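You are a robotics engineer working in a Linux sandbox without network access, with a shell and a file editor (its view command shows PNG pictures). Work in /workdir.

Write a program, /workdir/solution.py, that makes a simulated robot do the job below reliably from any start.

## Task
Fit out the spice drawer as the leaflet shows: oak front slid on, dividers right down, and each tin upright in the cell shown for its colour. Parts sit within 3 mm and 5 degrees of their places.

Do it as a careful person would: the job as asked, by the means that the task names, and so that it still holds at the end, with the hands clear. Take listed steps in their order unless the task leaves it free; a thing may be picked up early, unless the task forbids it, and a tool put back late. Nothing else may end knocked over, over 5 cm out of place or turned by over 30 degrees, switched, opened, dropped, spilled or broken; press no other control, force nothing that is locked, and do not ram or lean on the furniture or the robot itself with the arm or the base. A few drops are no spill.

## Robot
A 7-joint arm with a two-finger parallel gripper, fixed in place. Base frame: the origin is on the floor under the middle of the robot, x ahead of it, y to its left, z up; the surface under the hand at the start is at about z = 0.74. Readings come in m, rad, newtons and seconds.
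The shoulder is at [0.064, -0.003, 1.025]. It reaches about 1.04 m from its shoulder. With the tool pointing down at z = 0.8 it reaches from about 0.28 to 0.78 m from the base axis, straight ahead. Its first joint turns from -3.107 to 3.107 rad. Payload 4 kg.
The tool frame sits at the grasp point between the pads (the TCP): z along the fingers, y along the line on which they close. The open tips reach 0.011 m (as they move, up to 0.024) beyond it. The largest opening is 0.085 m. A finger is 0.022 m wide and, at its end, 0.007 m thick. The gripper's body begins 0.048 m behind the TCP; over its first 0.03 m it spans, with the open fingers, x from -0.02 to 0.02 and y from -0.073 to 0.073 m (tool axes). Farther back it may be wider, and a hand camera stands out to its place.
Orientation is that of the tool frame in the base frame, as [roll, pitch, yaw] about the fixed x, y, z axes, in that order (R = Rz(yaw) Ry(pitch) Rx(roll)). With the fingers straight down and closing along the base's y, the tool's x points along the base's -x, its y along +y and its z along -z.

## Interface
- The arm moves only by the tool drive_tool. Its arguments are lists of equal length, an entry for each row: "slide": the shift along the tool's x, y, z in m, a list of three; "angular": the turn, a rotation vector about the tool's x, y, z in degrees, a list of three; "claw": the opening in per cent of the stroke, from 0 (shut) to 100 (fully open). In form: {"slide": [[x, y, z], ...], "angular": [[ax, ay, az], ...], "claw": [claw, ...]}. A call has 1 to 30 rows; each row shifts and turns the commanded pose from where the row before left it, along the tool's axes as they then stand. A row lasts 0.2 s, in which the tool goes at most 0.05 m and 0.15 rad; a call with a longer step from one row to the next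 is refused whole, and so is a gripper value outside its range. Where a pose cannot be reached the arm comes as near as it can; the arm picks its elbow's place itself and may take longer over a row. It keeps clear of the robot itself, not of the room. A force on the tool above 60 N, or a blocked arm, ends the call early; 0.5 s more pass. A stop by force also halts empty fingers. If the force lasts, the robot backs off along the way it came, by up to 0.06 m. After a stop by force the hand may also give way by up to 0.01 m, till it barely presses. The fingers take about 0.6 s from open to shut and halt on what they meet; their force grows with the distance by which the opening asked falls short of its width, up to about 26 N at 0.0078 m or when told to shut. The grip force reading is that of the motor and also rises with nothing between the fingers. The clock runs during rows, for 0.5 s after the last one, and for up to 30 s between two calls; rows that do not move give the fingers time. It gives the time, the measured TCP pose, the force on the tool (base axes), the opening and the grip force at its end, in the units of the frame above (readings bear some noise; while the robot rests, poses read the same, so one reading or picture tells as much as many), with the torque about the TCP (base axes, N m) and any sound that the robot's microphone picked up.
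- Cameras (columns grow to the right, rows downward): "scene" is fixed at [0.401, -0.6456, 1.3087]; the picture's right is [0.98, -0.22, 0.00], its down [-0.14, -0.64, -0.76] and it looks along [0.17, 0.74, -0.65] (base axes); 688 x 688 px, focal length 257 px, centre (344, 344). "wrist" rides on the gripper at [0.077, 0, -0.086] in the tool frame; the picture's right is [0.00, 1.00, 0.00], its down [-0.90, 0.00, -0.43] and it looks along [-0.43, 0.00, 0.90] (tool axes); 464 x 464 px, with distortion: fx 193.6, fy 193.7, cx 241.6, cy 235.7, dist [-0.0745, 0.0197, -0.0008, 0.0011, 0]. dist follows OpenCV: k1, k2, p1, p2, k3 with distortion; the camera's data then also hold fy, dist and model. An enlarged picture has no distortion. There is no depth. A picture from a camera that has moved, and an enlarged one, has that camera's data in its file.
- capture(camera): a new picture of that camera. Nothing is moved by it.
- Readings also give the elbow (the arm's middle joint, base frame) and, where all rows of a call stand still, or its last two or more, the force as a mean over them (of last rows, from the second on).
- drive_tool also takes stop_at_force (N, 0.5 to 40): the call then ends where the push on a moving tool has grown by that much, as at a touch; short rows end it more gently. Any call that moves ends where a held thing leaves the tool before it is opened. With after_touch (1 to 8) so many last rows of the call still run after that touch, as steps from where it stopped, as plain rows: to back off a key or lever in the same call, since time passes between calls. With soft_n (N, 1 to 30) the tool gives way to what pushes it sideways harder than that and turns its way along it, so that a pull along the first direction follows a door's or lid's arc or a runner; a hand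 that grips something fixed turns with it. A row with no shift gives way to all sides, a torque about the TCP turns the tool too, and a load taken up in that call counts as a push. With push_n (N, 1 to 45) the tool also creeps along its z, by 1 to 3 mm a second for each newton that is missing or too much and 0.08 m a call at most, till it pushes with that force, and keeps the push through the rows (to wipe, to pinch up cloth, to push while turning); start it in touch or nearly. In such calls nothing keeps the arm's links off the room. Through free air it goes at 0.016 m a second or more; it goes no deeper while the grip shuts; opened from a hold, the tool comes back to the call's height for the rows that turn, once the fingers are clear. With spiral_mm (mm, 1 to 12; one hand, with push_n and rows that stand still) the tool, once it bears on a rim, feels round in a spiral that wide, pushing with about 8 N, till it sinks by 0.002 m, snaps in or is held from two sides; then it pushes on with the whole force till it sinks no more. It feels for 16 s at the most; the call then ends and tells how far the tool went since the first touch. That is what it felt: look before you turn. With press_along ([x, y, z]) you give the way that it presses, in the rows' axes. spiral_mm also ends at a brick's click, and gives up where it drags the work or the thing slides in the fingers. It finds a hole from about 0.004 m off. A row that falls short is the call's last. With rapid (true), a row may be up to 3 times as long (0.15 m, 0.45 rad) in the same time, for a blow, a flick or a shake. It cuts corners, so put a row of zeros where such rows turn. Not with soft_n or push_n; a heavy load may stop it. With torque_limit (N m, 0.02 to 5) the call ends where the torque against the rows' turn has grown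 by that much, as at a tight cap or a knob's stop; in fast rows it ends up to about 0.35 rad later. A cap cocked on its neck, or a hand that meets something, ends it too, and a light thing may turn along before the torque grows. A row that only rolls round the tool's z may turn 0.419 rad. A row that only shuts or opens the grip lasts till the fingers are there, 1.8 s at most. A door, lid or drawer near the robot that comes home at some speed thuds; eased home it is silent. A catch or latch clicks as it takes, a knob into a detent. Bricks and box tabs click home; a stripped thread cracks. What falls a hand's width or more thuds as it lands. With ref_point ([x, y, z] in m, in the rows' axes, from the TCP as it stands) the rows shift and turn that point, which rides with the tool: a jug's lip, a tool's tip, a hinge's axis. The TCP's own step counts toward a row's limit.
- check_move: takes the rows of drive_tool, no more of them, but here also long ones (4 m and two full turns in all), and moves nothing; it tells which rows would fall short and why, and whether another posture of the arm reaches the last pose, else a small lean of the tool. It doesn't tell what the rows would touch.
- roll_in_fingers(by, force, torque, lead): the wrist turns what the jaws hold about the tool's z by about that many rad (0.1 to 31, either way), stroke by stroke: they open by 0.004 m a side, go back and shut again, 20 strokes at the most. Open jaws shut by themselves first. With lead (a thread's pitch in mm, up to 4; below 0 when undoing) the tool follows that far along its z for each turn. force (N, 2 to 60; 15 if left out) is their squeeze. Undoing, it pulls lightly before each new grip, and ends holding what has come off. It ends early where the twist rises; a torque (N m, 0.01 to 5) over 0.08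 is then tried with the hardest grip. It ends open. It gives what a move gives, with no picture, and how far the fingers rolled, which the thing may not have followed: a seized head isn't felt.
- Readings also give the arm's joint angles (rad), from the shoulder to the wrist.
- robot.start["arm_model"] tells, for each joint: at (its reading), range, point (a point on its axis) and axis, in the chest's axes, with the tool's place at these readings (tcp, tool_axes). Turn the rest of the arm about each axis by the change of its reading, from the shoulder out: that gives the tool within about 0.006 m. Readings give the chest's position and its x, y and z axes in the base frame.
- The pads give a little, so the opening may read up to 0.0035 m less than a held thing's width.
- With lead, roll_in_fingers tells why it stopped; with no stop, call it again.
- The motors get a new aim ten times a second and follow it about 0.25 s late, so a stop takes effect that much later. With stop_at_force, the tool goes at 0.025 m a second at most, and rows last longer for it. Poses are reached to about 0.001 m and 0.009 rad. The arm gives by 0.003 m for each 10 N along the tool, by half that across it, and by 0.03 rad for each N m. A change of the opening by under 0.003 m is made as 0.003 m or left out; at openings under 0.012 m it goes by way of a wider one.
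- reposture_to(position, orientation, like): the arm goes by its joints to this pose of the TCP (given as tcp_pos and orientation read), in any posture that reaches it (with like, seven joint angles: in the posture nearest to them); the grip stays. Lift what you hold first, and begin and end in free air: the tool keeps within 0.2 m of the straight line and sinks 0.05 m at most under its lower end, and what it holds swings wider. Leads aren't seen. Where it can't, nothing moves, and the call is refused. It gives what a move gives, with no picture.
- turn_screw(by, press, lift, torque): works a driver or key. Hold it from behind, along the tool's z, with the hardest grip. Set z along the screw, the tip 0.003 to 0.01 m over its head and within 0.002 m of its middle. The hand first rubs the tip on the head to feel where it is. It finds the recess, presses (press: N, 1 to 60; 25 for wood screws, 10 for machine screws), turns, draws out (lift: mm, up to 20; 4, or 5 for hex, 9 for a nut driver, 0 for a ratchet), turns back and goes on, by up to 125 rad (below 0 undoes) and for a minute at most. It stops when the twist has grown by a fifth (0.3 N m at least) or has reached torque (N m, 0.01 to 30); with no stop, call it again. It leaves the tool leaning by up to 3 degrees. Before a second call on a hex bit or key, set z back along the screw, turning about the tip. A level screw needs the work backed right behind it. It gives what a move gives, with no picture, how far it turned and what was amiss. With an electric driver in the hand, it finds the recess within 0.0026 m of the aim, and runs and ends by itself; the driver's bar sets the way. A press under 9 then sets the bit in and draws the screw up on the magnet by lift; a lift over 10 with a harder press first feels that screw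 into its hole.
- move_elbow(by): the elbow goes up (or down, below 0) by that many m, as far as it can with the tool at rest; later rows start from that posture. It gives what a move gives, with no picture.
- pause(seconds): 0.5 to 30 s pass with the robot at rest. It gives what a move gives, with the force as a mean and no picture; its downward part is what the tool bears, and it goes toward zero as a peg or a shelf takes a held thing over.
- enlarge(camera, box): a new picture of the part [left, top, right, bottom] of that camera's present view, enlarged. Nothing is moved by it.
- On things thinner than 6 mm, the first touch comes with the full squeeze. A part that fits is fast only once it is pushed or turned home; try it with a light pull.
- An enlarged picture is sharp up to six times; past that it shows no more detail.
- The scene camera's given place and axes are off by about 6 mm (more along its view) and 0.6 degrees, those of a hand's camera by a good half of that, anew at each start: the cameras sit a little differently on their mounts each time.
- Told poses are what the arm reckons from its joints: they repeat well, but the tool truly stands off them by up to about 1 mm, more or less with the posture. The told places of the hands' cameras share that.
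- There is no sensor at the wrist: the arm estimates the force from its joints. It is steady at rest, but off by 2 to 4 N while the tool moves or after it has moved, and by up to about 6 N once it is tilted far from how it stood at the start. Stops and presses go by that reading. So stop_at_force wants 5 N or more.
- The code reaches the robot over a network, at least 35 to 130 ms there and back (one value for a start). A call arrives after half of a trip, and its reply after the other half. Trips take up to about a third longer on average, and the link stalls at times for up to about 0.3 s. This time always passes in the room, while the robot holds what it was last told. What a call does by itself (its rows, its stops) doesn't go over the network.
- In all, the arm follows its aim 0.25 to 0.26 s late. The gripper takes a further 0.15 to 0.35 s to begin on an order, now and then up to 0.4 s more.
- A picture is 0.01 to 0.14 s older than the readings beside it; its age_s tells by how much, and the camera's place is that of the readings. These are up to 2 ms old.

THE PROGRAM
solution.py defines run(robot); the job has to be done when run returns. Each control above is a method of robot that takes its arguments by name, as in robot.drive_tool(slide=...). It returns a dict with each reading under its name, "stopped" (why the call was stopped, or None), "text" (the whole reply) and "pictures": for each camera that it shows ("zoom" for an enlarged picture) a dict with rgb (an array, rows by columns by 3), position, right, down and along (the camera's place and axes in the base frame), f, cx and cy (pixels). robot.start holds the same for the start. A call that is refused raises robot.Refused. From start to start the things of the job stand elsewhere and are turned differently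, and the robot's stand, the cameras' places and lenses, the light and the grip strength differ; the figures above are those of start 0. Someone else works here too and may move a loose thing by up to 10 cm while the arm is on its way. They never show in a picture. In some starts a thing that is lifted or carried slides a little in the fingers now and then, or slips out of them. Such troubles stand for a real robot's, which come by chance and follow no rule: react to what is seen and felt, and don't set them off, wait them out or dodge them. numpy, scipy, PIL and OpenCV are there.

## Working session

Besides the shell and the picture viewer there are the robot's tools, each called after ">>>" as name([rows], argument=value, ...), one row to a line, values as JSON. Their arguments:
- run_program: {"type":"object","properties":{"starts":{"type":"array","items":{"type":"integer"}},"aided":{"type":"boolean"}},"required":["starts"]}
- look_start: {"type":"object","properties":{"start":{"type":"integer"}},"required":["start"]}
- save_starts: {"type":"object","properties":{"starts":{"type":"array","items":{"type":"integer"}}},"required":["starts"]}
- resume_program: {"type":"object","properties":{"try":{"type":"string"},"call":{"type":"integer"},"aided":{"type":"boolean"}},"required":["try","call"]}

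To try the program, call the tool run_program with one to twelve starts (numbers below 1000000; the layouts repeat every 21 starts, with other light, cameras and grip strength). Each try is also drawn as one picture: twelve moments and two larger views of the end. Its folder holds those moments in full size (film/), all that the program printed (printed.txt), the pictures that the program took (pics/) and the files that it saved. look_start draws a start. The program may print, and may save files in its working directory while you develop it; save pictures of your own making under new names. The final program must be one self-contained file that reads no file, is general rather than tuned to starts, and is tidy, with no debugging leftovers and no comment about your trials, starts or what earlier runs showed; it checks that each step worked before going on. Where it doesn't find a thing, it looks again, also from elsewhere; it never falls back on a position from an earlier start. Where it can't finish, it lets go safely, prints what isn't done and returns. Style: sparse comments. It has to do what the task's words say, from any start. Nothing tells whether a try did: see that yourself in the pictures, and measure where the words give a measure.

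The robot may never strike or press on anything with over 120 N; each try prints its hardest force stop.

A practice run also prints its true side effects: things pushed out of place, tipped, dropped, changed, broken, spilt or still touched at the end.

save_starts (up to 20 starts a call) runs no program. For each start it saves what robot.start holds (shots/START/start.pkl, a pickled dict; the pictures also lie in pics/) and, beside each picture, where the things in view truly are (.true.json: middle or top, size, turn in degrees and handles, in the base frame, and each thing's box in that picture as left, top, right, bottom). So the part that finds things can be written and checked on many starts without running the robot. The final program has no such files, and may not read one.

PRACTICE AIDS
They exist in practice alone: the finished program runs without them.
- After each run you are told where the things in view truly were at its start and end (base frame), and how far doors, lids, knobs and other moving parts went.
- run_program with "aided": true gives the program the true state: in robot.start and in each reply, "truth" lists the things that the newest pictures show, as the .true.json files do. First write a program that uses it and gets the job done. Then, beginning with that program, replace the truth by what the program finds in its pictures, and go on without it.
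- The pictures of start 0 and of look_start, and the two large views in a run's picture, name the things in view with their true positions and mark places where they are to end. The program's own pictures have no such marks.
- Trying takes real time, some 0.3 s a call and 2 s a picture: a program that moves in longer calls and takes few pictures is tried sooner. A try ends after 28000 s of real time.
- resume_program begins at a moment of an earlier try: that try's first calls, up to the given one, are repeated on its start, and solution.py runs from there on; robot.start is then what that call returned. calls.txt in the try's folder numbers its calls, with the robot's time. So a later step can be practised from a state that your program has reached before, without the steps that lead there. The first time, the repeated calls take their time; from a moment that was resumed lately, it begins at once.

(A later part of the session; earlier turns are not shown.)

```bash
cd /workdir; cat src/f_job.py; cat src/dev.py; cat build.sh ex.sh
```

```text
# The tool's pose, the part's pose in the tool, the width held, the opening on the way in, and what is in the way.
Grasp = namedtuple('Grasp', 'cost tool held width opening blocker', defaults=[None] * 5)

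# Ways to put a part down, each with the number of grips that it then still needs to stand upright.
RESTS = [(0, frame())] + [(grips, frame(turn=side * np.pi / 2 * axis)) for grips, axis in ((1, Y), (2, X)) for side in (1, -1)]
GRIP_COST = 5


def rests(shape, held, opening):
    """Those ways that leave the hand pointing well down and clear of the table."""
    for grips, rest in RESTS:
        tool = rest @ inv(held)
        if tool[2, 2] < -np.cos(58 * DEG) and apply(tool, hand_points(opening))[:, 2].min() > apply(rest, shape.hull())[:, 2].min():
            yield grips, rest


def pinch(base, width, depth, slant):
    """The tool over the base, closing along its y and slanted about that, with the fingers' foremost corner so deep."""
    pad = (0.01 * np.cos(slant) + 0.011 * abs(np.sin(slant)) - depth) * Z
    return base @ tool_down(pad, 0.0, slant) @ frame((0.01 - tip_reach(width)) * Z)


def tin_holds():
    """Holds from all sides: cost, the tool's pose in the tin's frame, width and openings."""
    for slant, depth in itertools.product(np.arange(-150, 151, 7.5) * DEG, (0.017, 0.03, 0.042, 0.055, 0.068)):
        hold = tool_down(-depth * Z, 0.0, slant) @ frame((0.01 - tip_reach(TIN[0])) * Z)
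        yield 0.3 * abs(slant) + 10 * abs(depth - 0.0425 + 0.02 * np.cos(slant)), hold, TIN[0], (0.078, 0.064)


def board_holds(kind):
    """Likewise for a board: by its faces, or from one face by its edges, its grooves or its finger pull."""
    (a, b), h = kind.whole.size[:2] / 2, kind.whole.size[2]
    xs, on_face = (0.015, -0.015, 0.045, -0.045), {side: frame((0, side * b, 0), -side * np.pi / 2 * X) for side in (1, -1)}
    rims = [frame((x, 0, -h * k), k * np.pi * X) for x in xs for k in (0, 1)]
    rims += [frame((side * a, 0, -h / 2), side * np.pi / 2 * Y) for side in (1, -1)]
    spots = [(cost, rim, 2 * b, depth, (2 * b + 0.02, 2 * b + 0.012)) for rim in rims for cost, depth in ((0, 0.022), (0.7, 0.013))]
    if kind is FRONT_KIND:
        spots += [(0.7, frame(-0.052 * Z) @ on_face[1] @ frame(turn=np.pi / 2 * Z), 0.068, 0.0055, (0.073,)),
                  (0.7, frame(-(h + PULL[2]) / 2 * Z) @ on_face[-1], h - PULL[2], 0.0055, (0.085,))]
    else:
        spots += [(0.7, frame((x, 0, -h / 2)) @ face, h, 0.0055, (h + 0.012, h + 0.006)) for x in xs for face in on_face.values()]
    for (cost, base, width, depth, openings), slant, spin in itertools.product(spots, np.arange(-45, 46, 7.5) * DEG, (0, np.pi)):
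        hold = pinch(base @ frame(turn=spin * Z), width, depth, slant)
        yield cost + 5 * abs(base[0, 3]), hold, width, openings


class Job(Scene):
    """Handles the parts; trim is added to the aim in the drawer, to make up for how far off the tins have landed."""

    def __init__(self, robot):
        super().__init__(robot)
        self.trim, self.grasp, self.failed = np.zeros(3), None, []

    def best_place(self, step, held):
        """Of the step's places, the handiest for a part that is held that way, after how far it lies out of reach."""
        ways = []
        for angle in step.turns:
            place = step.place @ frame(turn=angle * DEG * Z)
            tool = raised(self.drawer.pose @ place, step.entry + 0.015) @ inv(held)
            ways.append((max(-self.arm.spare_reach(tool), 0), abs(self.arm.split(tool)[1]), place))
        return min(ways, key=lambda way: 100 * way[0] + way[1])[::2]

    def fallen_grasps(self, part):
        """Ways to take a part that does not stand; a tin is taken with the jaws closing on the level."""
        if part.kind is TIN_KIND:
            axis = frame(part.pose[:3, 3], np.arctan2(*part.pose[1::-1, 2]) * Z) @ frame(turn=tilt(part.pose) * Y)
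            bases = [axis @ frame(turn=spin * Z) for spin in np.arange(0, 360, 15) * DEG]
            bases, holds = [base for base in bases if abs(base[2, 1]) < 0.3], tin_holds()
        else:
            # A board that is a little askew to the fingers turns to fit them.
            bases = [raised(turned_about(part.pose, part.middle(), skew * part.pose[:3, 0]), 0.02 * abs(skew))
                     for skew in (0, 3 * DEG, -3 * DEG)]
            holds = board_holds(part.kind)
        for (cost, hold, width, openings), base in itertools.product(holds, bases):
            tool = base @ hold
            cost += 10 * np.linalg.norm(np.cross(base[:3, 2], part.pose[:3, 2]))
            if tool[2, 2] < -np.cos(58 * DEG) and self.arm.can_reach(tool):
                grips, rest = next(rests(part.kind.whole, inv(hold), openings[0]), (0, None))
                yaw = abs(self.arm.split(tool)[1])
                palm = hand_points(openings[-1])[hand_points(openings[-1])[:, 2] < -0.02]
                if rest is not None and yaw < 150 * DEG and part.distance(apply(tool, palm)).min() > 0.002:
                    cost += GRIP_COST * grips + 2 + tool[2, 2] + (rest @ hold)[2, 2] + yaw / 10
                    for k, opening in enumerate(openings):
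                        yield Grasp(cost + 0.2 * k, tool, inv(hold), width, opening)

    def grasps(self, part):
        """Ways to take a part that stands; far out, the hand tips towards it."""
        if part.kind is TIN_KIND:
            azimuth = self.arm.azimuth(part.pose) - heading(part.pose)
            bases = [(part.pose @ frame(turn=(azimuth + a * DEG) * Z), 0.0, 0.027, abs(a) / 300) for a in range(-120, 121, 15)]
            openings = (0.072, 0.062)
        elif part.kind is FRONT_KIND:
            bases, openings = [(part.pose, x, 0.03, abs(x) * 20) for x in (0, -0.015, 0.015)], (0.046, 0.036)
        else:
            depths = ((0.02 if part.kind is SHORT_KIND else 0.027, 0), (0.008, 1.5))
            bases, openings = [(part.pose @ frame(turn=a * Z), 0.0, *depth) for a in (0, np.pi) for depth in depths], (0.022,)
        step = next(step for step in self.todo if step.kind is part.kind)
        for (base, x, depth, cost), lean in itertools.product(bases, np.array([0, 8, -8, 16, -16, 24, -24]) * DEG):
            hold = pinch(frame(x * X), part.size[1], depth, lean)
            cost += 200 * self.best_place(step, inv(hold))[0]
            pad, inward = apply(hold, (tip_reach(part.size[1]) - 0.01) * Z), np.sign(apply(inv(base), self.arm.shoulder)[1])
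            for tip in np.arange(0, 20) * DEG:
                tool = base @ turned_about(hold, pad, -inward * tip * X)
                if self.arm.spare_reach(raised(tool, 0.015)) > 0:
                    for k, opening in enumerate(openings):
                        yield Grasp(cost + abs(lean) + 5 * tip + 0.2 * k, tool, inv(hold), part.size[1], opening)
                    break

    def plan_grasp(self, part, worst=np.inf):
        """The best grasp, given the room for the hand and those that have failed before."""
        best = Grasp(worst)
        for grasp in sorted(self.fallen_grasps(part) if part.tipped() else self.grasps(part), key=lambda grasp: grasp.cost):
            if grasp.cost > best.cost:
                break
            hand = hand_points(grasp.opening)
            room, nearest = self.clearance(apply(grasp.tool, np.vstack([hand, hand[::3] - 0.03 * Z, hand[::3] - 0.06 * Z])), part)
            cost = grasp.cost + 100 * max(0.014 - room, 0) + 1000 * max(0.004 - room, 0)
            cost += sum(np.abs((inv(tool) @ grasp.tool - np.eye(4)) * [1, 1, 1, 20]).max() < 0.2 for tool in self.failed)
            if cost < best.cost:
                best = grasp._replace(cost=cost, blocker=nearest if room < 0.002 else None)
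        return best

    def grasp_for(self, part):
        grasp = self.plan_grasp(part)
        if grasp.tool is None:
            raise Trouble(f'the {part.kind.name} is out of reach')
        log('grasp', part.kind.name, round(grasp.cost, 2), grasp.tool[:3, 3], 'yaw', round(heading(grasp.tool) / DEG), 'lean', self.arm.split(grasp.tool)[0] / DEG, grasp.width, grasp.opening, 'pad', inv(grasp.held)[:3, 3] * 1e3)  # DEV
        return grasp

    def holds_it(self):
        return -max(0.0035, 0.1 * self.grasp.width) < self.arm.width - self.grasp.width

    def move(self, *tools, **options):
        """Moves the tool and checks that what it holds is still there; False if it met something."""
        arm, part = self.arm, self.part
        done = arm.go(*tools, **options)
        if part and (not self.holds_it() or 'left the tool' in (arm.stopped or '')):
            self.part, arm.load = None, np.zeros(3)
            part.pose = arm.pose @ self.held
            raise Slipped(f'the {part.kind.name} slipped out of the fingers')
        if not done and 'stop_at_force' not in options:
            raise Trouble('the arm did not get where it was sent')
        return done

    def carry(self, *poses, **options):
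        """Moves the held part through these poses of its own."""
        return self.move(*[pose @ inv(self.held) for pose in poses], **options)

    def travel(self, tool, **options):
        if abs(self.arm.joints[2]) > 1.3 and not self.part:
            self.arm.unwind(tool_down((0.5, 0, TABLE + 0.3), 0.0))
        self.move(*self.way_to(tool), **options)

    def locate(self, part):
        """Looks at a standing part from where the hand will come down on it."""
        name, tool = part.kind.name, self.grasp_for(part).tool
        if part.kind is not TIN_KIND:
            # From over its middle, both ends of a board show as clean outlines.
            tool = self.view_from(part.pose[:3, 3] + 0.18 * Z, heading(tool))
        self.travel(tool, width=0.08)
        tag('pre ' + name)  # DEV
        shot = self.eye.look(part.corners(0.015))
        guesses = search([shot], part.shape, around(part.pose, 0.012), part.pose[2, 3], [heading(part.pose)], 2, 0.001, 0.003)
        guesses = [frame(guess[:3, 3], part.pose[:3, :3]) for guess in guesses]
        pose, score = best_fit([shot], part.shape, [part.pose] + guesses, ON_TABLE)
        log('pre', pose[:3, 3], 'moved', (pose[:3, 3] - part.pose[:3, 3]) * 1e3, round(wrap(heading(pose) - heading(part.pose)) / DEG, 2), 'support', round(score, 2))  # DEV
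        if score < 0.25:
            raise Trouble(f'the {name} is no longer where it was')
        part.pose = pose
        tag('wide')  # DEV
        self.notice(self.eye.look(apply(frame(pose[:3, 3]), box_corners((-0.1, -0.1, 0), (0.1, 0.1, 0)))), pose)

    def pick(self, part):
        arm, name, grasp = self.arm, part.kind.name, self.grasp_for(part)
        self.grasp, self.lost = grasp, [part] + [other for other in self.lost if other is not part]
        self.failed.append(grasp.tool)
        before = grasp.tool @ frame(-0.06 * Z)
        self.travel(before, width=grasp.opening, wait=2)
        if not self.move(before, grasp.tool, stop_at_force=8):
            raise Trouble(f'something is in the way of the {name}')
        arm.go(raised(arm.aim, grasp.tool[2, 3] - arm.pose[2, 3]), width=0.0, wait=7, free=False)
        if not self.holds_it() or arm.width > grasp.width + 0.003:
            raise Trouble(f'the fingers missed the {name}')
        self.part = part
        self.failed.pop()
        self.note_hold(raised(grasp.held, (inv(arm.pose) @ grasp.tool)[2, 3]))
        self.move(raised(arm.aim, 0.02), step=0.006)
        self.move(self.high(arm.aim), step=0.02)

    def note_hold(self, held):
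        self.held, self.arm.load = held, apply(held, -self.part.size[2] * Z)

    def measure_hold(self, also=np.zeros((0, 3))):
        """Sees how the part sits in the fingers; gives the picture, with the part masked out."""
        arm, kind = self.arm, self.part.kind
        top = apply(arm.pose @ self.held, kind.whole.outline()[0])
        top = top[apply(inv(arm.pose), top)[:, 0] > -0.03]
        foot = apply(arm.pose @ self.held, kind.whole.hull()) if kind is TIN_KIND else top + 0.008 * arm.pose[:3, 0]
        tag('held ' + kind.name)  # DEV
        _REC['held'] = self.held.copy()  # DEV
        shot = self.eye.look(np.vstack([top, foot, also]))
        expected = shot.tool @ self.held
        if kind is TIN_KIND:
            guesses = [raised(expected, -slid) for slid in np.arange(0, 0.021, 0.004)]
            pose, score = best_fit([shot], kind.whole, guesses, (0.005, 0.0005, 0.002, 0.002, 0.002, 0.005))
        else:
            pose, score = best_fit([shot], kind.whole, [expected], (0.003, 0.0005, 0.0003, 0.002, 0.002, 0.005),
                                   reaches=(0.002, 0.001, 0.001))
        d = inv(expected) @ pose; log('hold', d[:3, 3] * 1e3, rotvec(d) / DEG, round(score, 2))  # DEV
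        self.note_hold(inv(shot.tool) @ pose)
        shot.hide(apply(pose, kind.whole.hull()))
        return shot

    def follow_drawer(self, shot):
        drawer = fit(self.hide_seated([shot]), DRAWER_SHAPE, self.drawer.pose, (0.003, 0.003, 0, 0, 0, 0.01))
        score = support([shot], DRAWER_SHAPE, drawer)
        d = inv(self.drawer.pose) @ drawer; log('drawer now', d[:3, 3] * 1e3, rotvec(d) / DEG, round(score, 2))  # DEV
        if score < 0.15:
            raise Trouble('the drawer is no longer where it was')
        self.drawer.pose = drawer

    def lower(self, pose, force, step=0.004):
        """Lowers the held part till it bears on something; gives how far above the pose that is."""
        self.carry(raised(pose, -0.004), step=step, stop_at_force=force, free=False)
        left = (self.arm.pose @ self.held)[2, 3] - pose[2, 3]
        log('lower left', round(left * 1e3, 1))  # DEV
        return left

    def release(self):
        arm = self.arm
        arm.go(width=min(self.grasp.width + 0.014, self.grasp.opening), wait=6, free=False)
        self.part, arm.load = None, np.zeros(3)
        self.move(arm.aim @ frame(-0.035 * Z), step=0.012)

    def set_down(self, pose):
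        self.travel(pose @ inv(self.held))
        if self.carry(raised(pose, 0.008), stop_at_force=8):
            self.lower(raised(pose, -0.012), 7, 0.0015)
        self.part.pose = self.arm.pose @ self.held
        self.release()

    def places(self, rest):
        """Poses on the table for the held part in that attitude, each with its prop: a divider on end leans on a tin."""
        shape = self.part.kind.whole
        (length, thick), yaws = shape.size[:2], np.arange(0, 360, 15) * DEG
        if abs(rest[2, 0]) > 0.5 and thick < 0.01:
            lean = thick / length + 4 * DEG
            out = (TIN[0] + thick) / 2 + 0.002 + (TIN[2] - length / 2) * lean
            poses = [resting(shape, (0, side * out, 0), frame(turn=side * lean * X) @ rest) for side in (1, -1)]
            spots = [(tin, np.r_[tin.pose[:2, 3], TABLE]) for tin in self.loose if tin.kind is TIN_KIND and not tin.tipped()]
        else:
            poses = [resting(shape, (0, 0, 0), rest)]
            spots = [(None, spot) for spot in lattice(np.arange(0.4, 0.74, 0.035), np.arange(*AREA[2:], 0.035), [TABLE])]
        return [(prop, frame(spot, yaw * Z) @ pose) for prop, spot in spots for yaw in yaws for pose in poses]

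    def roomy_places(self, rest):
        """Those that are clear of all else, the roomiest and handiest first."""
        arm, body = self.arm, Part(self.part.kind, frame()).body()
        props, poses = zip(*self.places(rest))
        bodies = np.array([apply(pose, body[::len(body) // 60]) for pose in poses])
        # Other work lies on the table behind the drawer, so only the stretch beside and before it is used.
        ahead = apply(inv(self.drawer.pose), bodies)[..., 0]
        room = np.min([bodies[..., 0] - 0.34, ahead + 0.2, 0.53 - ahead], axis=(0, 2))
        for thing in self.things() + [self.seat(step) for step in self.todo]:
            room = np.minimum(room, thing.distance(bodies).min(1) + [prop is thing for prop in props])
        ways = [(0.1 * abs(np.hypot(*pose[:2, 3]) - 0.57) + 0.01 * abs(arm.split(pose @ inv(self.held))[1]) - min(spare, 0.06), pose)
                for pose, spare in zip(poses, room) if spare > 0.015]
        return [pose for _, pose in sorted(ways, key=lambda way: way[0])]

    def plan_aside(self):
        """Where to put the held part down: upright if the grip allows, else so that the next grip does better."""
        arm, kind, hand = self.arm, self.part.kind, hand_points(self.grasp.opening)
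        for detour, (grips, rest) in itertools.product((0, 1), rests(kind.whole, self.held, self.grasp.opening)):
            for pose in self.roomy_places(rest):
                tool = pose @ inv(self.held)
                if (abs(arm.split(tool)[1]) < 140 * DEG and arm.can_reach(tool) and arm.can_reach(self.high(tool))
                        and self.clearance(apply(tool, np.vstack([hand, hand[::3] - 0.035 * Z])))[0] > 0.007
                        and self.plan_grasp(Part(kind, pose), max(GRIP_COST * (grips + detour) - 1, 2)).tool is not None):
                    log('aside', pose[:3, 3], tilt(pose) / DEG, 'lean', arm.split(tool))  # DEV
                    return pose
        raise Trouble(f'there is no room to put the {kind.name} down')

    def stand_aside(self, part):
        """Takes a part up and puts it down where there is room, as often as it takes to get it upright."""
        for _ in range(5):
            if not part.tipped():
                self.locate(part)
            self.pick(part)
            self.set_down(self.plan_aside())
            if not self.examine(part):
                break
            if not part.tipped():
                return
        raise Trouble(f'the {part.kind.name} does not stand yet')

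    def make_room(self, step, part):
        """Stands the part and all fallen tins up, and puts aside what is in the way of the fingers or in the part's place."""
        place = self.seat(step).body()
        for _ in range(10):
            awkward = [other for other in self.loose if (other.tipped() and (other is part or other.kind is TIN_KIND))
                       or (other is not part and other.distance(place).min() < 0.004)]
            target = max(awkward, key=lambda other: other.middle()[2], default=part)
            grasp = self.plan_grasp(target)
            if grasp.blocker in self.loose and self.plan_grasp(grasp.blocker).cost < grasp.cost:
                self.stand_aside(grasp.blocker)
                if target.tipped() and not self.examine(target):
                    break
            elif awkward:
                self.stand_aside(target)
            else:
                return
        raise Trouble(f'the way to the {step.name} is not clear')

    def level(self, place):
        """Presses the held part onto something flat, which sets it straight in the fingers."""
        arm, size = self.arm, self.part.size
        if self.part.kind is FRONT_KIND:
            rest = self.drawer.pose @ frame(0.02 * X) @ place
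        else:
            rests = [self.drawer.pose @ frame((0, side * (DRAWER[1] - WALL) / 2, size[2]), a * Z)
                     for side in (1, -1) for a in (0, np.pi)]
            rest = min(rests, key=lambda r: abs(arm.split(r @ inv(self.held))[1]) + np.linalg.norm(r[:2, 3]))
        self.travel(rest @ inv(self.held))
        self.carry(raised(rest, 0.02), stop_at_force=8)
        left = self.lower(raised(rest, -0.012), 9, 0.002) - 0.012
        self.note_hold(inv(arm.pose) @ raised(arm.pose @ self.held, -left))
        log('level', round(left * 1e3, 1))  # DEV

    def weave_in(self, seat, step):
        """Starts a part into its grooves, weaving about as it sinks so that both sides find their way."""
        rows = np.arange(1, 58)
        weave = np.c_[np.sin(rows * np.pi / 5), np.sin(rows * np.pi / 2)] * 0.0012
        way = np.c_[weave, step.entry - np.linspace(-0.0025, 0.005, len(rows))]
        # The front keeps off the drawer till it is past the rim.
        off = -0.002 * Y * (step.kind is FRONT_KIND)
        way = [off + (step.entry + 0.008) * Z, off + way[0] * Z] + list(way + np.outer(np.clip(1 - rows / 12, 0, 1), off))
        return self.carry(*[seat @ frame(point) for point in way], stop_at_force=12, free=False)

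    def look_at_place(self, seat):
        """Looks from beside it whether the place of the held part is clear."""
        tool = self.high(self.drawer.pose @ frame(-0.07 * X) @ inv(self.drawer.pose) @ seat @ inv(self.held))
        self.travel(tool @ frame(-0.06 * X))
        tag('place')  # DEV
        shot = self.eye.look(apply(seat, self.part.shape.corners(0.05)))
        shot.hide(apply(shot.tool @ self.held, self.part.shape.hull()))
        self.notice(shot, seat)

    def insert(self, step):
        arm, kind = self.arm, step.kind
        place = self.best_place(step, self.held)[1]
        if kind is FRONT_KIND:
            self.look_at_place(self.drawer.pose @ place)
        for _ in range(4):
            seat = self.drawer.pose @ place
            self.travel(seat @ inv(self.held))
            self.carry(raised(seat, step.entry + 0.015), step=0.015, stop_at_force=8)
            self.follow_drawer(self.measure_hold(apply(seat, box_corners((-0.03, -0.07, 0), (0.03, 0.07, 0)))))
            seat = frame(self.trim) @ self.drawer.pose @ place
            if kind is TIN_KIND or self.weave_in(seat, step):
                # The fingers on a short divider have to stop above the long one.
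                end, allowed = (0.027, -0.001) if kind is SHORT_KIND else (0.0, 0.012)
                if self.lower(raised(seat, end), 10) < allowed:
                    self.loose.remove(self.part)
                    self.part.pose = seat
                    return self.release()
            log('RETRY', step.name)  # DEV
            self.move(self.high(arm.aim), step=0.01)
            if kind is not TIN_KIND:
                self.level(place)
        raise Trouble(f'the {step.name} does not go in')

    def press(self, step, force):
        """Pushes on the top of a part with the shut fingers; gives how far above its place it stays."""
        arm, seat = self.arm, self.seat(step).pose
        yaw = heading(arm.aim) - wrap(heading(arm.aim) - heading(seat), np.pi)
        tool = raised(tool_down(seat[:3, 3], yaw), tip_reach(0))
        self.move(raised(tool, max(0.03, arm.aim[2, 3] - tool[2, 3])), width=0.0, wait=4)
        self.move(raised(tool, -0.005), step=0.005, stop_at_force=force, free=False)
        left = arm.pose[2, 3] - tool[2, 3]
        log('press left', round(left * 1e3, 1))  # DEV
        self.move(raised(arm.aim, 0.02))
        return left

    def inspect(self, step):
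        """Looks straight down on a part's place; gives how far off it sits."""
        seat, shape = self.seat(step), step.kind.seated
        yaw = np.clip(self.arm.split(self.arm.aim)[1], -100 * DEG, 100 * DEG) + self.arm.azimuth(seat.pose)
        beside = 0.04 * seat.pose[:3, 1] * -1 * (step.kind is FRONT_KIND)
        self.travel(self.view_from(seat.pose[:3, 3] + beside + 0.17 * Z, yaw), width=0.07)
        tag('after ' + step.name)  # DEV
        shot = self.eye.look(apply(seat.pose, box_corners((-0.09, -0.08, 0), (0.09, 0.08, 0))))
        pose, score = best_fit([shot], shape, [seat.pose], (0.003, 0.003, 0, 0, 0, 0.01))
        if step.kind is TIN_KIND or step.kind is FRONT_KIND:
            shot.hide(apply(pose, shape.hull()))
        self.follow_drawer(shot)
        off = (pose - self.seat(step).pose)[:2, 3]
        log('inspect', step.name, off * 1e3, round(score, 2))  # DEV
        if score < 0.2:
            raise Trouble(f'the {step.name} is not in its place')
        return off

    def centre(self, step, off):
        """Shuts the fingers on a tin along the diagonal of its cell that it is off by, which centres it."""
        arm, seat = self.arm, frame(self.trim) @ self.seat(step).pose
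        tools = [seat @ tool_down((0, 0, tip_reach(TIN[0]) - 0.027), a * DEG) for a in step.turns]
        tool = max(tools, key=lambda t: abs(t[:2, 1] @ off) - 1e-5 * abs(arm.split(t)[1]))
        self.travel(tool, width=0.064)
        if self.move(tool, stop_at_force=8):
            arm.go(width=0.0, wait=6, free=False)
            arm.go(width=0.062, wait=6, free=False)
        self.move(raised(arm.aim, 0.035), step=0.012)

    def settle(self, step):
        """Brings a part that is in its place right home, and checks that."""
        if step.kind is TIN_KIND:
            off = self.inspect(step)
            self.trim = np.clip(self.trim - 0.4 * np.r_[off, 0].clip(-0.002, 0.002), -0.0015, 0.0015)
            for _ in range(3):
                if np.linalg.norm(off) > 0.0016:
                    self.centre(step, off)
                    off = self.inspect(step)
            if np.linalg.norm(off) < 0.0028:
                return
        else:
            for force, allowed in ((10, 0.002), (16, 0.002), (24, 0.0035)):
                if self.press(step, force) < allowed and np.linalg.norm(self.inspect(step)) < 0.004:
                    return
        raise Trouble(f'the {step.name} is not in its place')

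    def review(self):
        """Looks at each tin once more; one that has been shifted is centred, or else has to be done again."""
        for step in [step for step in self.done if step.kind is TIN_KIND]:
            self.done.remove(step)
            self.todo.append(step)
            if np.linalg.norm(self.inspect(step)) > 0.0022:
                self.settle(step)
            self.done.append(self.todo.pop())

    def fit_part(self, step):
        parts = [part for part in self.loose if part.kind is step.kind]
        if step.kind is TIN_KIND:
            part = self.choose_tin(step, parts)
        else:
            part = min(parts, key=lambda part: self.plan_grasp(part).cost, default=None)
        if not part:
            raise Missing(f'the {step.name} is not to be found')
        self.make_room(step, part)
        self.locate(part)
        self.pick(part)
        try:
            self.measure_hold()
            self.insert(step)
        except Slipped:
            if gap(part.pose, self.seat(step).pose) > 0.01:
                raise
            self.loose.remove(part)
            self.arm.go(self.high(self.arm.aim))
        self.settle(step)

    def let_go(self):
        """Puts down what the hand holds, a board where it came from, and lifts the hand clear."""
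        arm = self.arm
        try:
            if self.part:
                self.set_down(self.plan_aside() if self.part.kind is TIN_KIND else self.part.pose)
        except Trouble:
            self.part, arm.load = None, np.zeros(3)
        arm.go(width=min(arm.width + 0.014, 0.085), wait=5, free=False)
        arm.go(self.high(arm.aim), step=0.02, wait=1)

    def run(self):
        known, setbacks = False, Counter()
        while True:
            # Tins don't depend on each other, so one that fails for good is left out.
            steps = [step for step in self.todo if setbacks[step.name] < 6 or step.kind is not TIN_KIND]
            if not steps or setbacks[steps[0].name] >= 6:
                break
            step = steps[0]
            try:
                if not known:
                    self.take_stock()
                    known = True
                self.fit_part(step)
                self.todo.remove(step)
                self.done.append(step)
                if not self.todo:
                    self.review()
            except Exception as trouble:
                if not isinstance(trouble, Trouble): import traceback; print(traceback.format_exc())  # DEV
                print(f'{step.name}: {trouble}')
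                log('TROUBLE', round(self.arm.t, 1), trouble)  # DEV
                setbacks[step.name] += 3 if isinstance(trouble, Missing) else 1
                known = False
                self.let_go()
        if self.drawer:
            self.arm.go(*self.way_to(self.view_from(self.drawer.pose[:3, 3] + 0.35 * Z, 0.0)))
        print('Not done: ' + ', '.join(step.name for step in self.todo) if self.todo else 'The drawer is fitted out.')


def run(robot):
    Job(robot).run()


import pickle, sys  # DEV
np.set_printoptions(precision=4, suppress=True, linewidth=220)  # DEV
_REC = {'n': 0, 'tag': ''}  # DEV
def log(*a):  # DEV
    import os  # DEV
    with open('log.txt', 'a') as f: print(*[np.round(x, 4 if np.abs(x).max() < 1.3 and np.abs(x).max() > 0.5 and len(x) == 3 and x[2] > 0.7 else 3) if isinstance(x, np.ndarray) and x.size else x for x in a], file=f)  # DEV
def tag(t):  # DEV
    _REC['tag'] = t; log('==', t)  # DEV
def record(reply, eye):  # DEV
    pic = reply['pictures']['zoom']; _REC.setdefault('truths', []).append(reply.get('truth') or [])  # DEV
    _REC['n'] += 1  # DEV
    d = {k: v for k, v in pic.items() if k != 'rgb'}  # DEV
    d.update(held=_REC.get('held'), truth=reply.get('truth'), t=reply.get('t'), n=_REC['n'], tag=_REC['tag'], width=eye.arm.width, mount=eye.mount, offset=eye.offset.copy(), tool=eye.arm.pose.copy())  # DEV
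    with open('shots.pkl', 'ab') as f: pickle.dump(d, f)  # DEV
    log('   shot', _REC['n'], _REC['tag'])  # DEV
def near_truth(reply, pose):  # DEV
    T = [t for t in reply.get('truth') or [] if 'box' not in t['name'] and np.linalg.norm(np.array(t['centre']) - pose[:3, 3]) < 0.055]  # DEV
    if not T: return ''  # DEV
    t = min(T, key=lambda t: np.linalg.norm(np.array(t['centre']) - apply(pose, [0.01, 0, 0.02])))  # DEV
    return '<%s %s h%d t%s>' % (t['name'][:5], np.round(apply(inv(pose), t['centre']) * 1e3, 1), round((t['foot_top_z'][1] - t['foot_top_z'][0]) * 1e3), t['tilt'])  # DEV
#!/bin/bash
# build.sh [final]
cd /workdir
if [ "$1" = final ]; then cat src/[a-y]_*.py | grep -v '# DEV$' > solution.py
else cat src/a_geom.py src/dev.py src/[b-y]_*.py > solution.py; fi
python3 -m py_compile solution.py && wc -l solution.py && python3 chk.py
#!/bin/bash
# ex.sh file : dev build plus an experiment's run()
cd /workdir; cat src/a_geom.py src/dev.py src/[b-y]_*.py "$1" > solution.py; python3 -m py_compile solution.py && wc -l solution.py && python3 chk.py
```

```bash
cd /workdir; cat off.py res.py v2.py; ls dev; cat dev/e9.py; cat t19.py
```

```text
"""offline helpers: rebuild Shots from a run folder"""
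import pickle,glob,json,sys,re,time,types,os
import numpy as np,cv2
from PIL import Image
exec(''.join(open(f).read() for f in ['src/a_geom.py']+sorted(glob.glob('src/[b-y]_*.py'))))
np.set_printoptions(precision=4,suppress=True,linewidth=220)
def log(*a): pass
def tag(*a): pass
def load(run,useoff=False,tags=None,ns=None):
    R=[];f=open(run+'/shots.pkl','rb')
    while 1:
        try:R.append(pickle.load(f))
        except EOFError:break
    fs=[p for p in sorted(glob.glob(run+'/pics/*zoom.png'),key=lambda p:int(os.path.basename(p).split('_')[0]))]
    fs=fs[len(fs)-len(R):]
    eye=types.SimpleNamespace(mount=R[0]['mount'],offset=R[-1]['offset'].copy() if useoff else np.eye(4))
    out=[]
    for r,p in zip(R,fs):
        if tags and not any(r['tag'].startswith(t) for t in tags): continue
        if ns and r['n'] not in ns: continue
        r['rgb']=np.array(Image.open(p).convert('RGB')); s=Shot(r,eye,r['width']); s.tag=r['tag']; s.n=r['n']; s.path=p; s.rec=r; out.append(s)
    return out,eye
def truth(start):
    T={}
    for c in('scene','wrist'):
        for t in json.load(open(f'shots/{start%21}/pics/000_{c}.true.json'))['things']: T[t['name'],tuple(t['centre'])]=t
    return list(T.values())
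def startno(run): return int(re.search(r'start(\d+)',run)[1])
def overlay(s,items,sc=1,mask=True):
    im=cv2.resize(s.rgb.astype(np.uint8),None,fx=sc,fy=sc,interpolation=cv2.INTER_CUBIC)
    if mask:
        cs,_=cv2.findContours(cv2.resize(s.free,None,fx=sc,fy=sc),cv2.RETR_LIST,cv2.CHAIN_APPROX_SIMPLE); cv2.drawContours(im,cs,-1,(0,255,255),1)
    for shape,pose in items:
        for u in project_edges(s,shape,pose)[2]: cv2.circle(im,(int((u[0]+.5)*sc),int((u[1]+.5)*sc)),1,(0,0,255),-1 )
    cv2.putText(im,f'{s.n} {s.tag}',(3,14),0,.5,(0,255,255),1)
    return im
def mont(ims,cols,out='m.png',sz=None):
    if sz: ims=[cv2.resize(i,(sz,sz),interpolation=cv2.INTER_AREA) for i in ims]
    ims=list(ims)
    while len(ims)%cols: ims.append(ims[0]*0)
    Image.fromarray(np.vstack([np.hstack(ims[i:i+cols]) for i in range(0,len(ims),cols)])).save(out)
"""short report of a run's logs"""
import sys,re,glob
for run in sys.argv[1:]:
    L=open(run+'/log.txt').read().split('\n')
    g=lambda k:[l for l in L if l.startswith(k)]
    num=lambda l:[float(x) for x in re.findall(r'-?\d+\.\d*(?:e-?\d+)?',l)]
    t=[l for l in L if l.startswith('   go')][-1].split()[1]
    print(run[5:],'t',t,'| press',' '.join(l.split()[-1] for l in g('press')),'| retry',[l[6:] for l in g('RETRY')])
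    print('   off',' '.join('%.1f'%((num(l)[-3]**2+num(l)[-2]**2)**.5) for l in g('inspect')),'| min sup pre %.2f hold %.2f dr %.2f insp %.2f'%tuple(min([num(l)[-1] for l in g(k)] or [9]) for k in('pre ','hold','drawer now','inspect')),'margin',min([num(l)[-1] for l in g('choose')] or [0]),'closer',len(g('closer')))
    for l in g('TROUBLE')+g('noticed'): print('   ',l[:150])
from off import *
run=sys.argv[1]; ns=list(map(int,sys.argv[2].split(',')))
S,_=load(run,True,ns=ns)
mont([overlay(s,[],mask=False) for s in S],int(sys.argv[3]),sys.argv[4] if len(sys.argv)>4 else 'm.png',sz=420)
base0.py
e1.py
e10.py
e2.py
e3.py
e4.py
e5.py
e6.py
e7.py
e8.py
e9.py
gather.py
kin0.py
mess.py


def spill(job, tin, rng, lean):
    """Dev: lifts a tin and lets it go leaning, a little above the table."""
    arm = job.arm
    job.locate(tin); job.pick(tin)
    base = raised(tin.pose, rng.uniform(0.02, 0.06))
    axis = arm.aim[:3, 1] * rng.choice([-1, 1])
    job.carry(turned_about(base, base[:3, 3] - 0.04 * Z, axis * lean))
    arm.go(width=0.07, wait=6, free=False)
    job.part, arm.load = None, np.zeros(3)
    arm.go(arm.aim @ frame(-0.04 * Z), step=0.02); arm.go(job.high(arm.aim))


def run(robot):
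    job = Job(robot); arm = job.arm
    job.take_stock()
    rng = np.random.default_rng(int(abs(robot.start['tcp_pos'][0]) * 1e4) + 1)
    tins = [t for t in job.loose if t.kind is TIN_KIND]
    for k in rng.permutation(10)[:2]:
        try: spill(job, tins[k], rng, 33 * DEG)
        except Trouble as e: log('mess', e); job.let_go()
    log('TROUBLE (made on purpose)', arm.t)
    job.review = lambda: None
    orig = job.fit_part
    def fit_part(step):
        if step.kind is not FRONT_KIND: raise KeyboardInterrupt
        orig(step)
    job.fit_part = fit_part
    try: job.run()
    except KeyboardInterrupt: pass
from t16 import *
for n in range(20):
    job=world(n); part=[p for p in job.loose if p.kind is FRONT_KIND][0]; step=job.todo[0]
    out=[]
    for flip in (0,np.pi):
        p=Part(FRONT_KIND,part.pose@frame(turn=flip*Z)); 
        if p.pose[1,0]<0: continue
        job.loose[job.loose.index(part)]=p
        g=job.plan_grasp(p); seat=job.drawer.pose@step.place
        out.append('cost %.2f lean %s seat spare %.0f %.0f'%(g.cost,np.round(job.arm.split(g.tool)[0][:2]/DEG),job.arm.spare_reach(raised(seat,0.06)@inv(g.held))*1e3,job.arm.spare_reach(seat@inv(g.held))*1e3))
    print(n,part.pose[:2,3],DY[n],out)
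```

```bash
cd /workdir; grep -v '^   go' runs/028_start74/log.txt | sed -n '/TROUBLE/,$p' | cut -c1-170 | grep -v '^   shot\|^== ' | head -150; cat runs/028_start74/printed.txt | tail -30
```

```text
TROUBLE 149.7 the oak front slipped out of the fingers
drawer far [0.5676 0.0901 0.7979] 0.62
find tin [0.61 0.65 0.52 0.6  0.44 0.42 0.51 0.43 0.5  0.48 0.2  0.12 0.17 0.08 0.1  0.13 0.13 0.09]
find oak front [0.17 0.14 0.19 0.18 0.19 0.17 0.1  0.11 0.09]
closer oak front [0.6316 0.0871 0.832 ] 0.17 0.12
closer oak front [0.6313 0.1403 0.8319] 0.19 0.12
closer oak front [0.6312 0.1691 0.832 ] 0.18 0.12
find long divider [0.45 0.29 0.27 0.21 0.18 0.28 0.27 0.22 0.26]
closer long divider [0.7544 0.1188 0.789 ] 0.45 0.46
find short divider [0.63 0.56 0.56 0.56 0.35 0.36 0.35 0.36 0.21 0.4  0.41 0.41]
closer short divider [0.6743 0.0466 0.7885] 0.56 0.6
closer short divider [0.7123 0.0446 0.7887] 0.56 0.58
closer short divider [0.6827 0.1995 0.7887] 0.56 0.6
near oak front [ 0.6889 -0.1538  0.7496] 63 91 support 0.49 square 0.48 0.7
near oak front [ 0.6883 -0.1541  0.7484] 63 90 support 0.73 square 0.70 0.85
  part tin [0.6111 0.2866 0.8251] 0.0 0 mace
  part tin [ 0.4658 -0.2547  0.8251] 0.0 0 turmeric
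  part tin [ 0.5875 -0.2266  0.8252] -0.0 0 nutmeg
  part tin [0.7143 0.4526 0.825 ] -0.0 0 poppy seed
  part tin [0.4333 0.3194 0.825 ] 0.0 0 paprika
  part tin [ 0.4353 -0.0323  0.825 ] -0.0 0 juniper
  part tin [ 0.6019 -0.1198  0.8251] -0.0 0 ginger
  part tin [0.5103 0.4114 0.825 ] 0.0 0 cloves
  part tin [0.6279 0.4468 0.825 ] 0.0 0 cinnamon
  part tin [0.7165 0.3178 0.825 ] 0.0 0 thyme
  part long divider [0.7544 0.1188 0.789 ] 86.9 0 
  part short divider [0.7206 0.1968 0.7888] 87.0 0 
  part short divider [0.6743 0.0466 0.7885] 87.0 0 
  part short divider [0.7123 0.0446 0.7887] 87.0 0 
  part short divider [0.6827 0.1995 0.7887] 87.0 0 
  part oak front [ 0.6472 -0.1335  0.749 ] 63.3 90 
grasp oak front 6.74 [ 0.6944 -0.1554  0.7693] yaw -117 lean [-33.515  16.823   0.   ] 0.08 0.085 pad [  1.674 -20.311 -52.   ]
aside [ 0.6752 -0.157   0.818 ] 90.0 lean (array([ 0.7935, -0.4581,  0.    ]), np.float64(-1.7942977454929094))
lower left 13.0
near oak front [ 0.714  -0.1804  0.8176] -107 90 support 0.57 square 0.55 0.69
grasp oak front 2.24 [ 0.7068 -0.1759  0.9097] yaw -33 lean [-20.285 -31.54    0.   ] 0.018 0.038 pad [ 90.674   0.    -37.525]
aside [ 0.505 -0.355  0.832] 8.537736462515939e-07 lean (array([ 0.2372, -0.8851,  0.    ]), np.float64(-2.0651296873481053))
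lower left 13.4
near oak front [ 0.5055 -0.3538  0.7861] -165 0 support 0.57 square 0.57 0.57
grasp oak front 0.0 [ 0.5055 -0.3537  0.8259] yaw -165 lean [-0. -0.  0.] 0.018 0.046 pad [ 0.     0.    -6.079]
pre [ 0.5069 -0.3536  0.832 ] moved [ 1.427  0.131 -0.003] -0.0 support 0.71
grasp oak front 0.0 [ 0.5069 -0.3536  0.8259] yaw -165 lean [-0. -0.  0.] 0.018 0.046 pad [ 0.     0.    -6.079]
hold [-0.288 -0.122 -0.01 ] [-0.     0.002 -0.036] 0.45
hold [ 0.177 -0.001 -0.012] [0.    0.002 0.005] 0.42
drawer now [ 0.782 -0.73  -0.   ] [ 0.     0.    -0.031] 0.67
lower left -0.3
press left 0.4
drawer now [ 0.301 -0.282 -0.   ] [ 0.    0.   -0.22] 0.74
inspect oak front [ 0.784 -0.038] 0.47
grasp long divider 0.21 [0.7544 0.1188 0.7859] yaw 87 lean [-0. -0.  0.] 0.006 0.022 pad [ 0.     0.    -3.079]
pre [0.7542 0.1189 0.789 ] moved [-0.125  0.15   0.021] 0.12 support 0.59
grasp long divider 0.21 [0.7542 0.1189 0.7859] yaw 87 lean [ 0. -0.  0.] 0.006 0.022 pad [ 0.     0.    -3.079]
hold [ 0.383 -0.152 -0.013] [ 0.     0.002 -0.033] 0.66
hold [-0.046 -0.042 -0.024] [0.    0.002 0.006] 0.67
drawer now [ 0.192 -0.079 -0.   ] [-0.    -0.    -0.028] 0.71
lower left -0.8
press left 0.4
drawer now [ 0.125  0.05  -0.   ] [-0.     0.     0.055] 0.77
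inspect long divider [0.549 0.2  ] 0.65
grasp short divider 0.0 [0.7206 0.1968 0.7927] yaw 87 lean [-0. -0.  0.] 0.006 0.022 pad [0.    0.    3.921]
pre [0.7203 0.1966 0.7888] moved [-0.281 -0.209 -0.014] 0.01 support 0.79
grasp short divider 0.0 [0.7203 0.1966 0.7927] yaw 87 lean [-0. -0.  0.] 0.006 0.022 pad [0.    0.    3.921]
hold [-0.296 -0.054  0.006] [-0.    -0.001 -0.004] 0.65
hold [ 0.013 -0.025  0.002] [-0.    -0.001  0.004] 0.47
drawer now [-0.085 -0.057 -0.   ] [ 0.    -0.    -0.056] 0.67
lower left -3.7
press left 0.6
drawer now [-0.255 -0.855 -0.   ] [-0.   -0.    0.24] 0.68
inspect short divider 1 [ 1.351 -0.103] 0.74
grasp short divider 0.0 [0.6743 0.0466 0.7924] yaw 87 lean [-0. -0.  0.] 0.006 0.022 pad [0.    0.    3.921]
pre [0.6745 0.0467 0.7885] moved [ 0.171  0.133 -0.024] 0.07 support 0.8
grasp short divider 0.0 [0.6745 0.0467 0.7924] yaw 87 lean [-0.  0.  0.] 0.006 0.022 pad [0.    0.    3.921]
hold [-0.395 -0.181  0.002] [-0.    -0.003 -0.047] 0.76
hold [ 0.301 -0.047 -0.005] [ 0.     0.    -0.003] 0.58
drawer now [ 0.067  0.063 -0.   ] [ 0.    -0.     0.001] 0.56
lower left -4.1
press left 0.5
drawer now [-0.198 -0.367 -0.   ] [-0.    -0.     0.106] 0.64
inspect short divider 2 [ 0.214 -0.206] 0.56
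grasp short divider 0.0 [0.7123 0.0446 0.7926] yaw 87 lean [-0. -0.  0.] 0.006 0.022 pad [0.    0.    3.921]
pre [0.7122 0.0447 0.7887] moved [-0.093  0.076 -0.009] 0.1 support 0.77
grasp short divider 0.0 [0.7122 0.0447 0.7926] yaw 87 lean [-0. -0.  0.] 0.006 0.022 pad [0.    0.    3.921]
hold [ 0.02  -0.122  0.002] [-0.    -0.002 -0.02 ] 0.68
hold [0.042 0.015 0.002] [-0.    -0.001  0.012] 0.55
drawer now [ 0.199 -0.031 -0.   ] [-0.     0.    -0.006] 0.61
lower left -4.2
press left 0.6
drawer now [ 0.038  0.032 -0.   ] [-0.     0.     0.049] 0.65
inspect short divider 3 [-0.277  0.28 ] 0.64
grasp short divider 0.0 [0.6827 0.1995 0.7927] yaw 87 lean [-0. -0.  0.] 0.006 0.022 pad [0.    0.    3.921]
pre [0.6824 0.1984 0.7887] moved [-0.316 -1.138 -0.031] 0.14 support 0.78
grasp short divider 0.0 [0.6824 0.1984 0.7926] yaw 87 lean [-0. -0.  0.] 0.006 0.022 pad [0.    0.    3.921]
hold [ 0.619 -0.104  0.003] [-0.    -0.002 -0.02 ] 0.63
hold [ 0.036 -0.012  0.003] [-0.    -0.001  0.005] 0.61
drawer now [ 0.151 -0.288 -0.   ] [ 0.     0.    -0.004] 0.49
lower left -3.6
press left 0.6
drawer now [ 0.189  0.262 -0.   ] [ 0.     0.    -0.038] 0.63
inspect short divider 4 [0.132 0.306] 0.61
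choose cinnamon tin margin 7.2
grasp tin 0.14 [0.6267 0.4459 0.8204] yaw 38 lean [ 4.946 -6.288  0.   ] 0.048 0.072 pad [-1.542  0.    -4.591]
pre [0.6281 0.4469 0.8249] moved [ 0.217  0.103 -0.084] -0.0 support 0.49
grasp tin 0.14 [0.6269 0.446  0.8203] yaw 38 lean [ 4.946 -6.288  0.   ] 0.048 0.072 pad [-1.542  0.    -4.591]
TROUBLE 736.2 the tin slipped out of the fingers
drawer far [0.5657 0.0898 0.7976] 0.48
find tin [0.62 0.67 0.47 0.47 0.53 0.45 0.49 0.42 0.37 0.2  0.15 0.16 0.11 0.11 0.14 0.14 0.13 0.15]
closer tin [ 0.6019 -0.119   0.8252] 0.37 0.55
closer tin [ 0.6014 -0.5201  0.825 ] 0.2 0.05
near tin [0.6734 0.3839 0.7648] 127 90 support 0.42 square 0.41 None
near tin [0.6733 0.3844 0.7646] -56 88 support 0.34 square 0.31 None
  part tin [0.6111 0.2871 0.8253] 0.0 0 mace
  part tin [ 0.4661 -0.2547  0.825 ] -0.0 0 turmeric
  part tin [ 0.5879 -0.2262  0.8251] 0.0 0 nutmeg
  part tin [ 0.4354 -0.0324  0.825 ] 0.0 0 juniper
  part tin [0.7139 0.4532 0.8251] 0.0 0 poppy seed
  part tin [0.4333 0.3196 0.825 ] 0.0 0 paprika
  part tin [0.5105 0.4117 0.8251] 0.0 0 cloves
  part tin [0.7166 0.3188 0.8252] -0.0 0 thyme
  part tin [ 0.6019 -0.119   0.8252] -0.0 0 ginger
  part tin [0.6985 0.3499 0.764 ] 126.5 90 thyme
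choose cinnamon tin margin 2.4
choose cinnamon tin margin 2.5
choose cinnamon tin margin 2.8
grasp tin 6.77 [0.6876 0.3647 0.775 ] yaw -54 lean [-6.045 -4.439  0.   ] 0.048 0.078 pad [-10.988  -0.    -18.447]
aside [ 0.4651 -0.3851  0.764 ] 90.0 lean (array([-0.0926, -0.0926,  0.    ]), np.float64(-0.026008478511161837))
lower left 12.4
near tin [ 0.4341 -0.3551  0.7628] -40 89 support 0.38 square 0.26 None
grasp tin 0.98 [ 0.4391 -0.3601  0.7717] yaw -45 lean [25.853 25.809 -0.   ] 0.048 0.078 pad [ -8.793   0.    -35.253]
TROUBLE 897.3 the arm did not get where it was sent
drawer far [0.5657 0.0887 0.7983] 0.44
find tin [0.63 0.59 0.53 0.61 0.43 0.4  0.47 0.41 0.42 0.19 0.14 0.15 0.1  0.13 0.14 0.1  0.13 0.12]
closer tin [ 0.6004 -0.5198  0.825 ] 0.19 0.06
near tin [ 0.434  -0.3547  0.7636] -44 89 support 0.30 square 0.30 None
near tin [ 0.4327 -0.3548  0.7623] 129 91 support 0.31 square 0.22 None
  part tin [ 0.4655 -0.2547  0.8251] 0.0 0 turmeric
  part tin [0.6112 0.2859 0.8252] 0.0 0 mace
  part tin [ 0.5876 -0.2262  0.8252] 0.0 0 nutmeg
  part tin [0.7141 0.4515 0.825 ] -0.0 0 poppy seed
  part tin [ 0.4353 -0.0326  0.825 ] 0.0 0 juniper
  part tin [0.4335 0.3183 0.825 ] 0.0 0 paprika
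  part tin [0.5103 0.4109 0.8251] -0.0 0 cloves
  part tin [0.7165 0.3173 0.8251] 0.0 0 thyme
  part tin [ 0.6017 -0.1195  0.8251] -0.0 0 ginger
  part tin [ 0.4626 -0.385   0.7619] 129.4 91 cinnamon
choose cinnamon tin margin 6.2
grasp tin 1.13 [ 0.4287 -0.3508  0.7711] yaw -45 lean [27.047 26.695 -0.   ] 0.048 0.078 pad [ -8.793   0.    -48.253]
TROUBLE 955.9 the arm did not get where it was sent
drawer far [0.5655 0.089  0.7979] 0.47
find tin [0.62 0.66 0.53 0.58 0.44 0.45 0.51 0.4  0.39 0.2  0.11 0.14 0.16 0.11 0.14 0.16 0.12 0.13]
closer tin [ 0.6009 -0.1193  0.825 ] 0.39 0.51
oak front: the oak front slipped out of the fingers
cinnamon tin: the tin slipped out of the fingers
cinnamon tin: the arm did not get where it was sent
cinnamon tin: the arm did not get where it was sent
cinnamon tin: the cinnamon tin is not to be found
Not done: cinnamon tin
```

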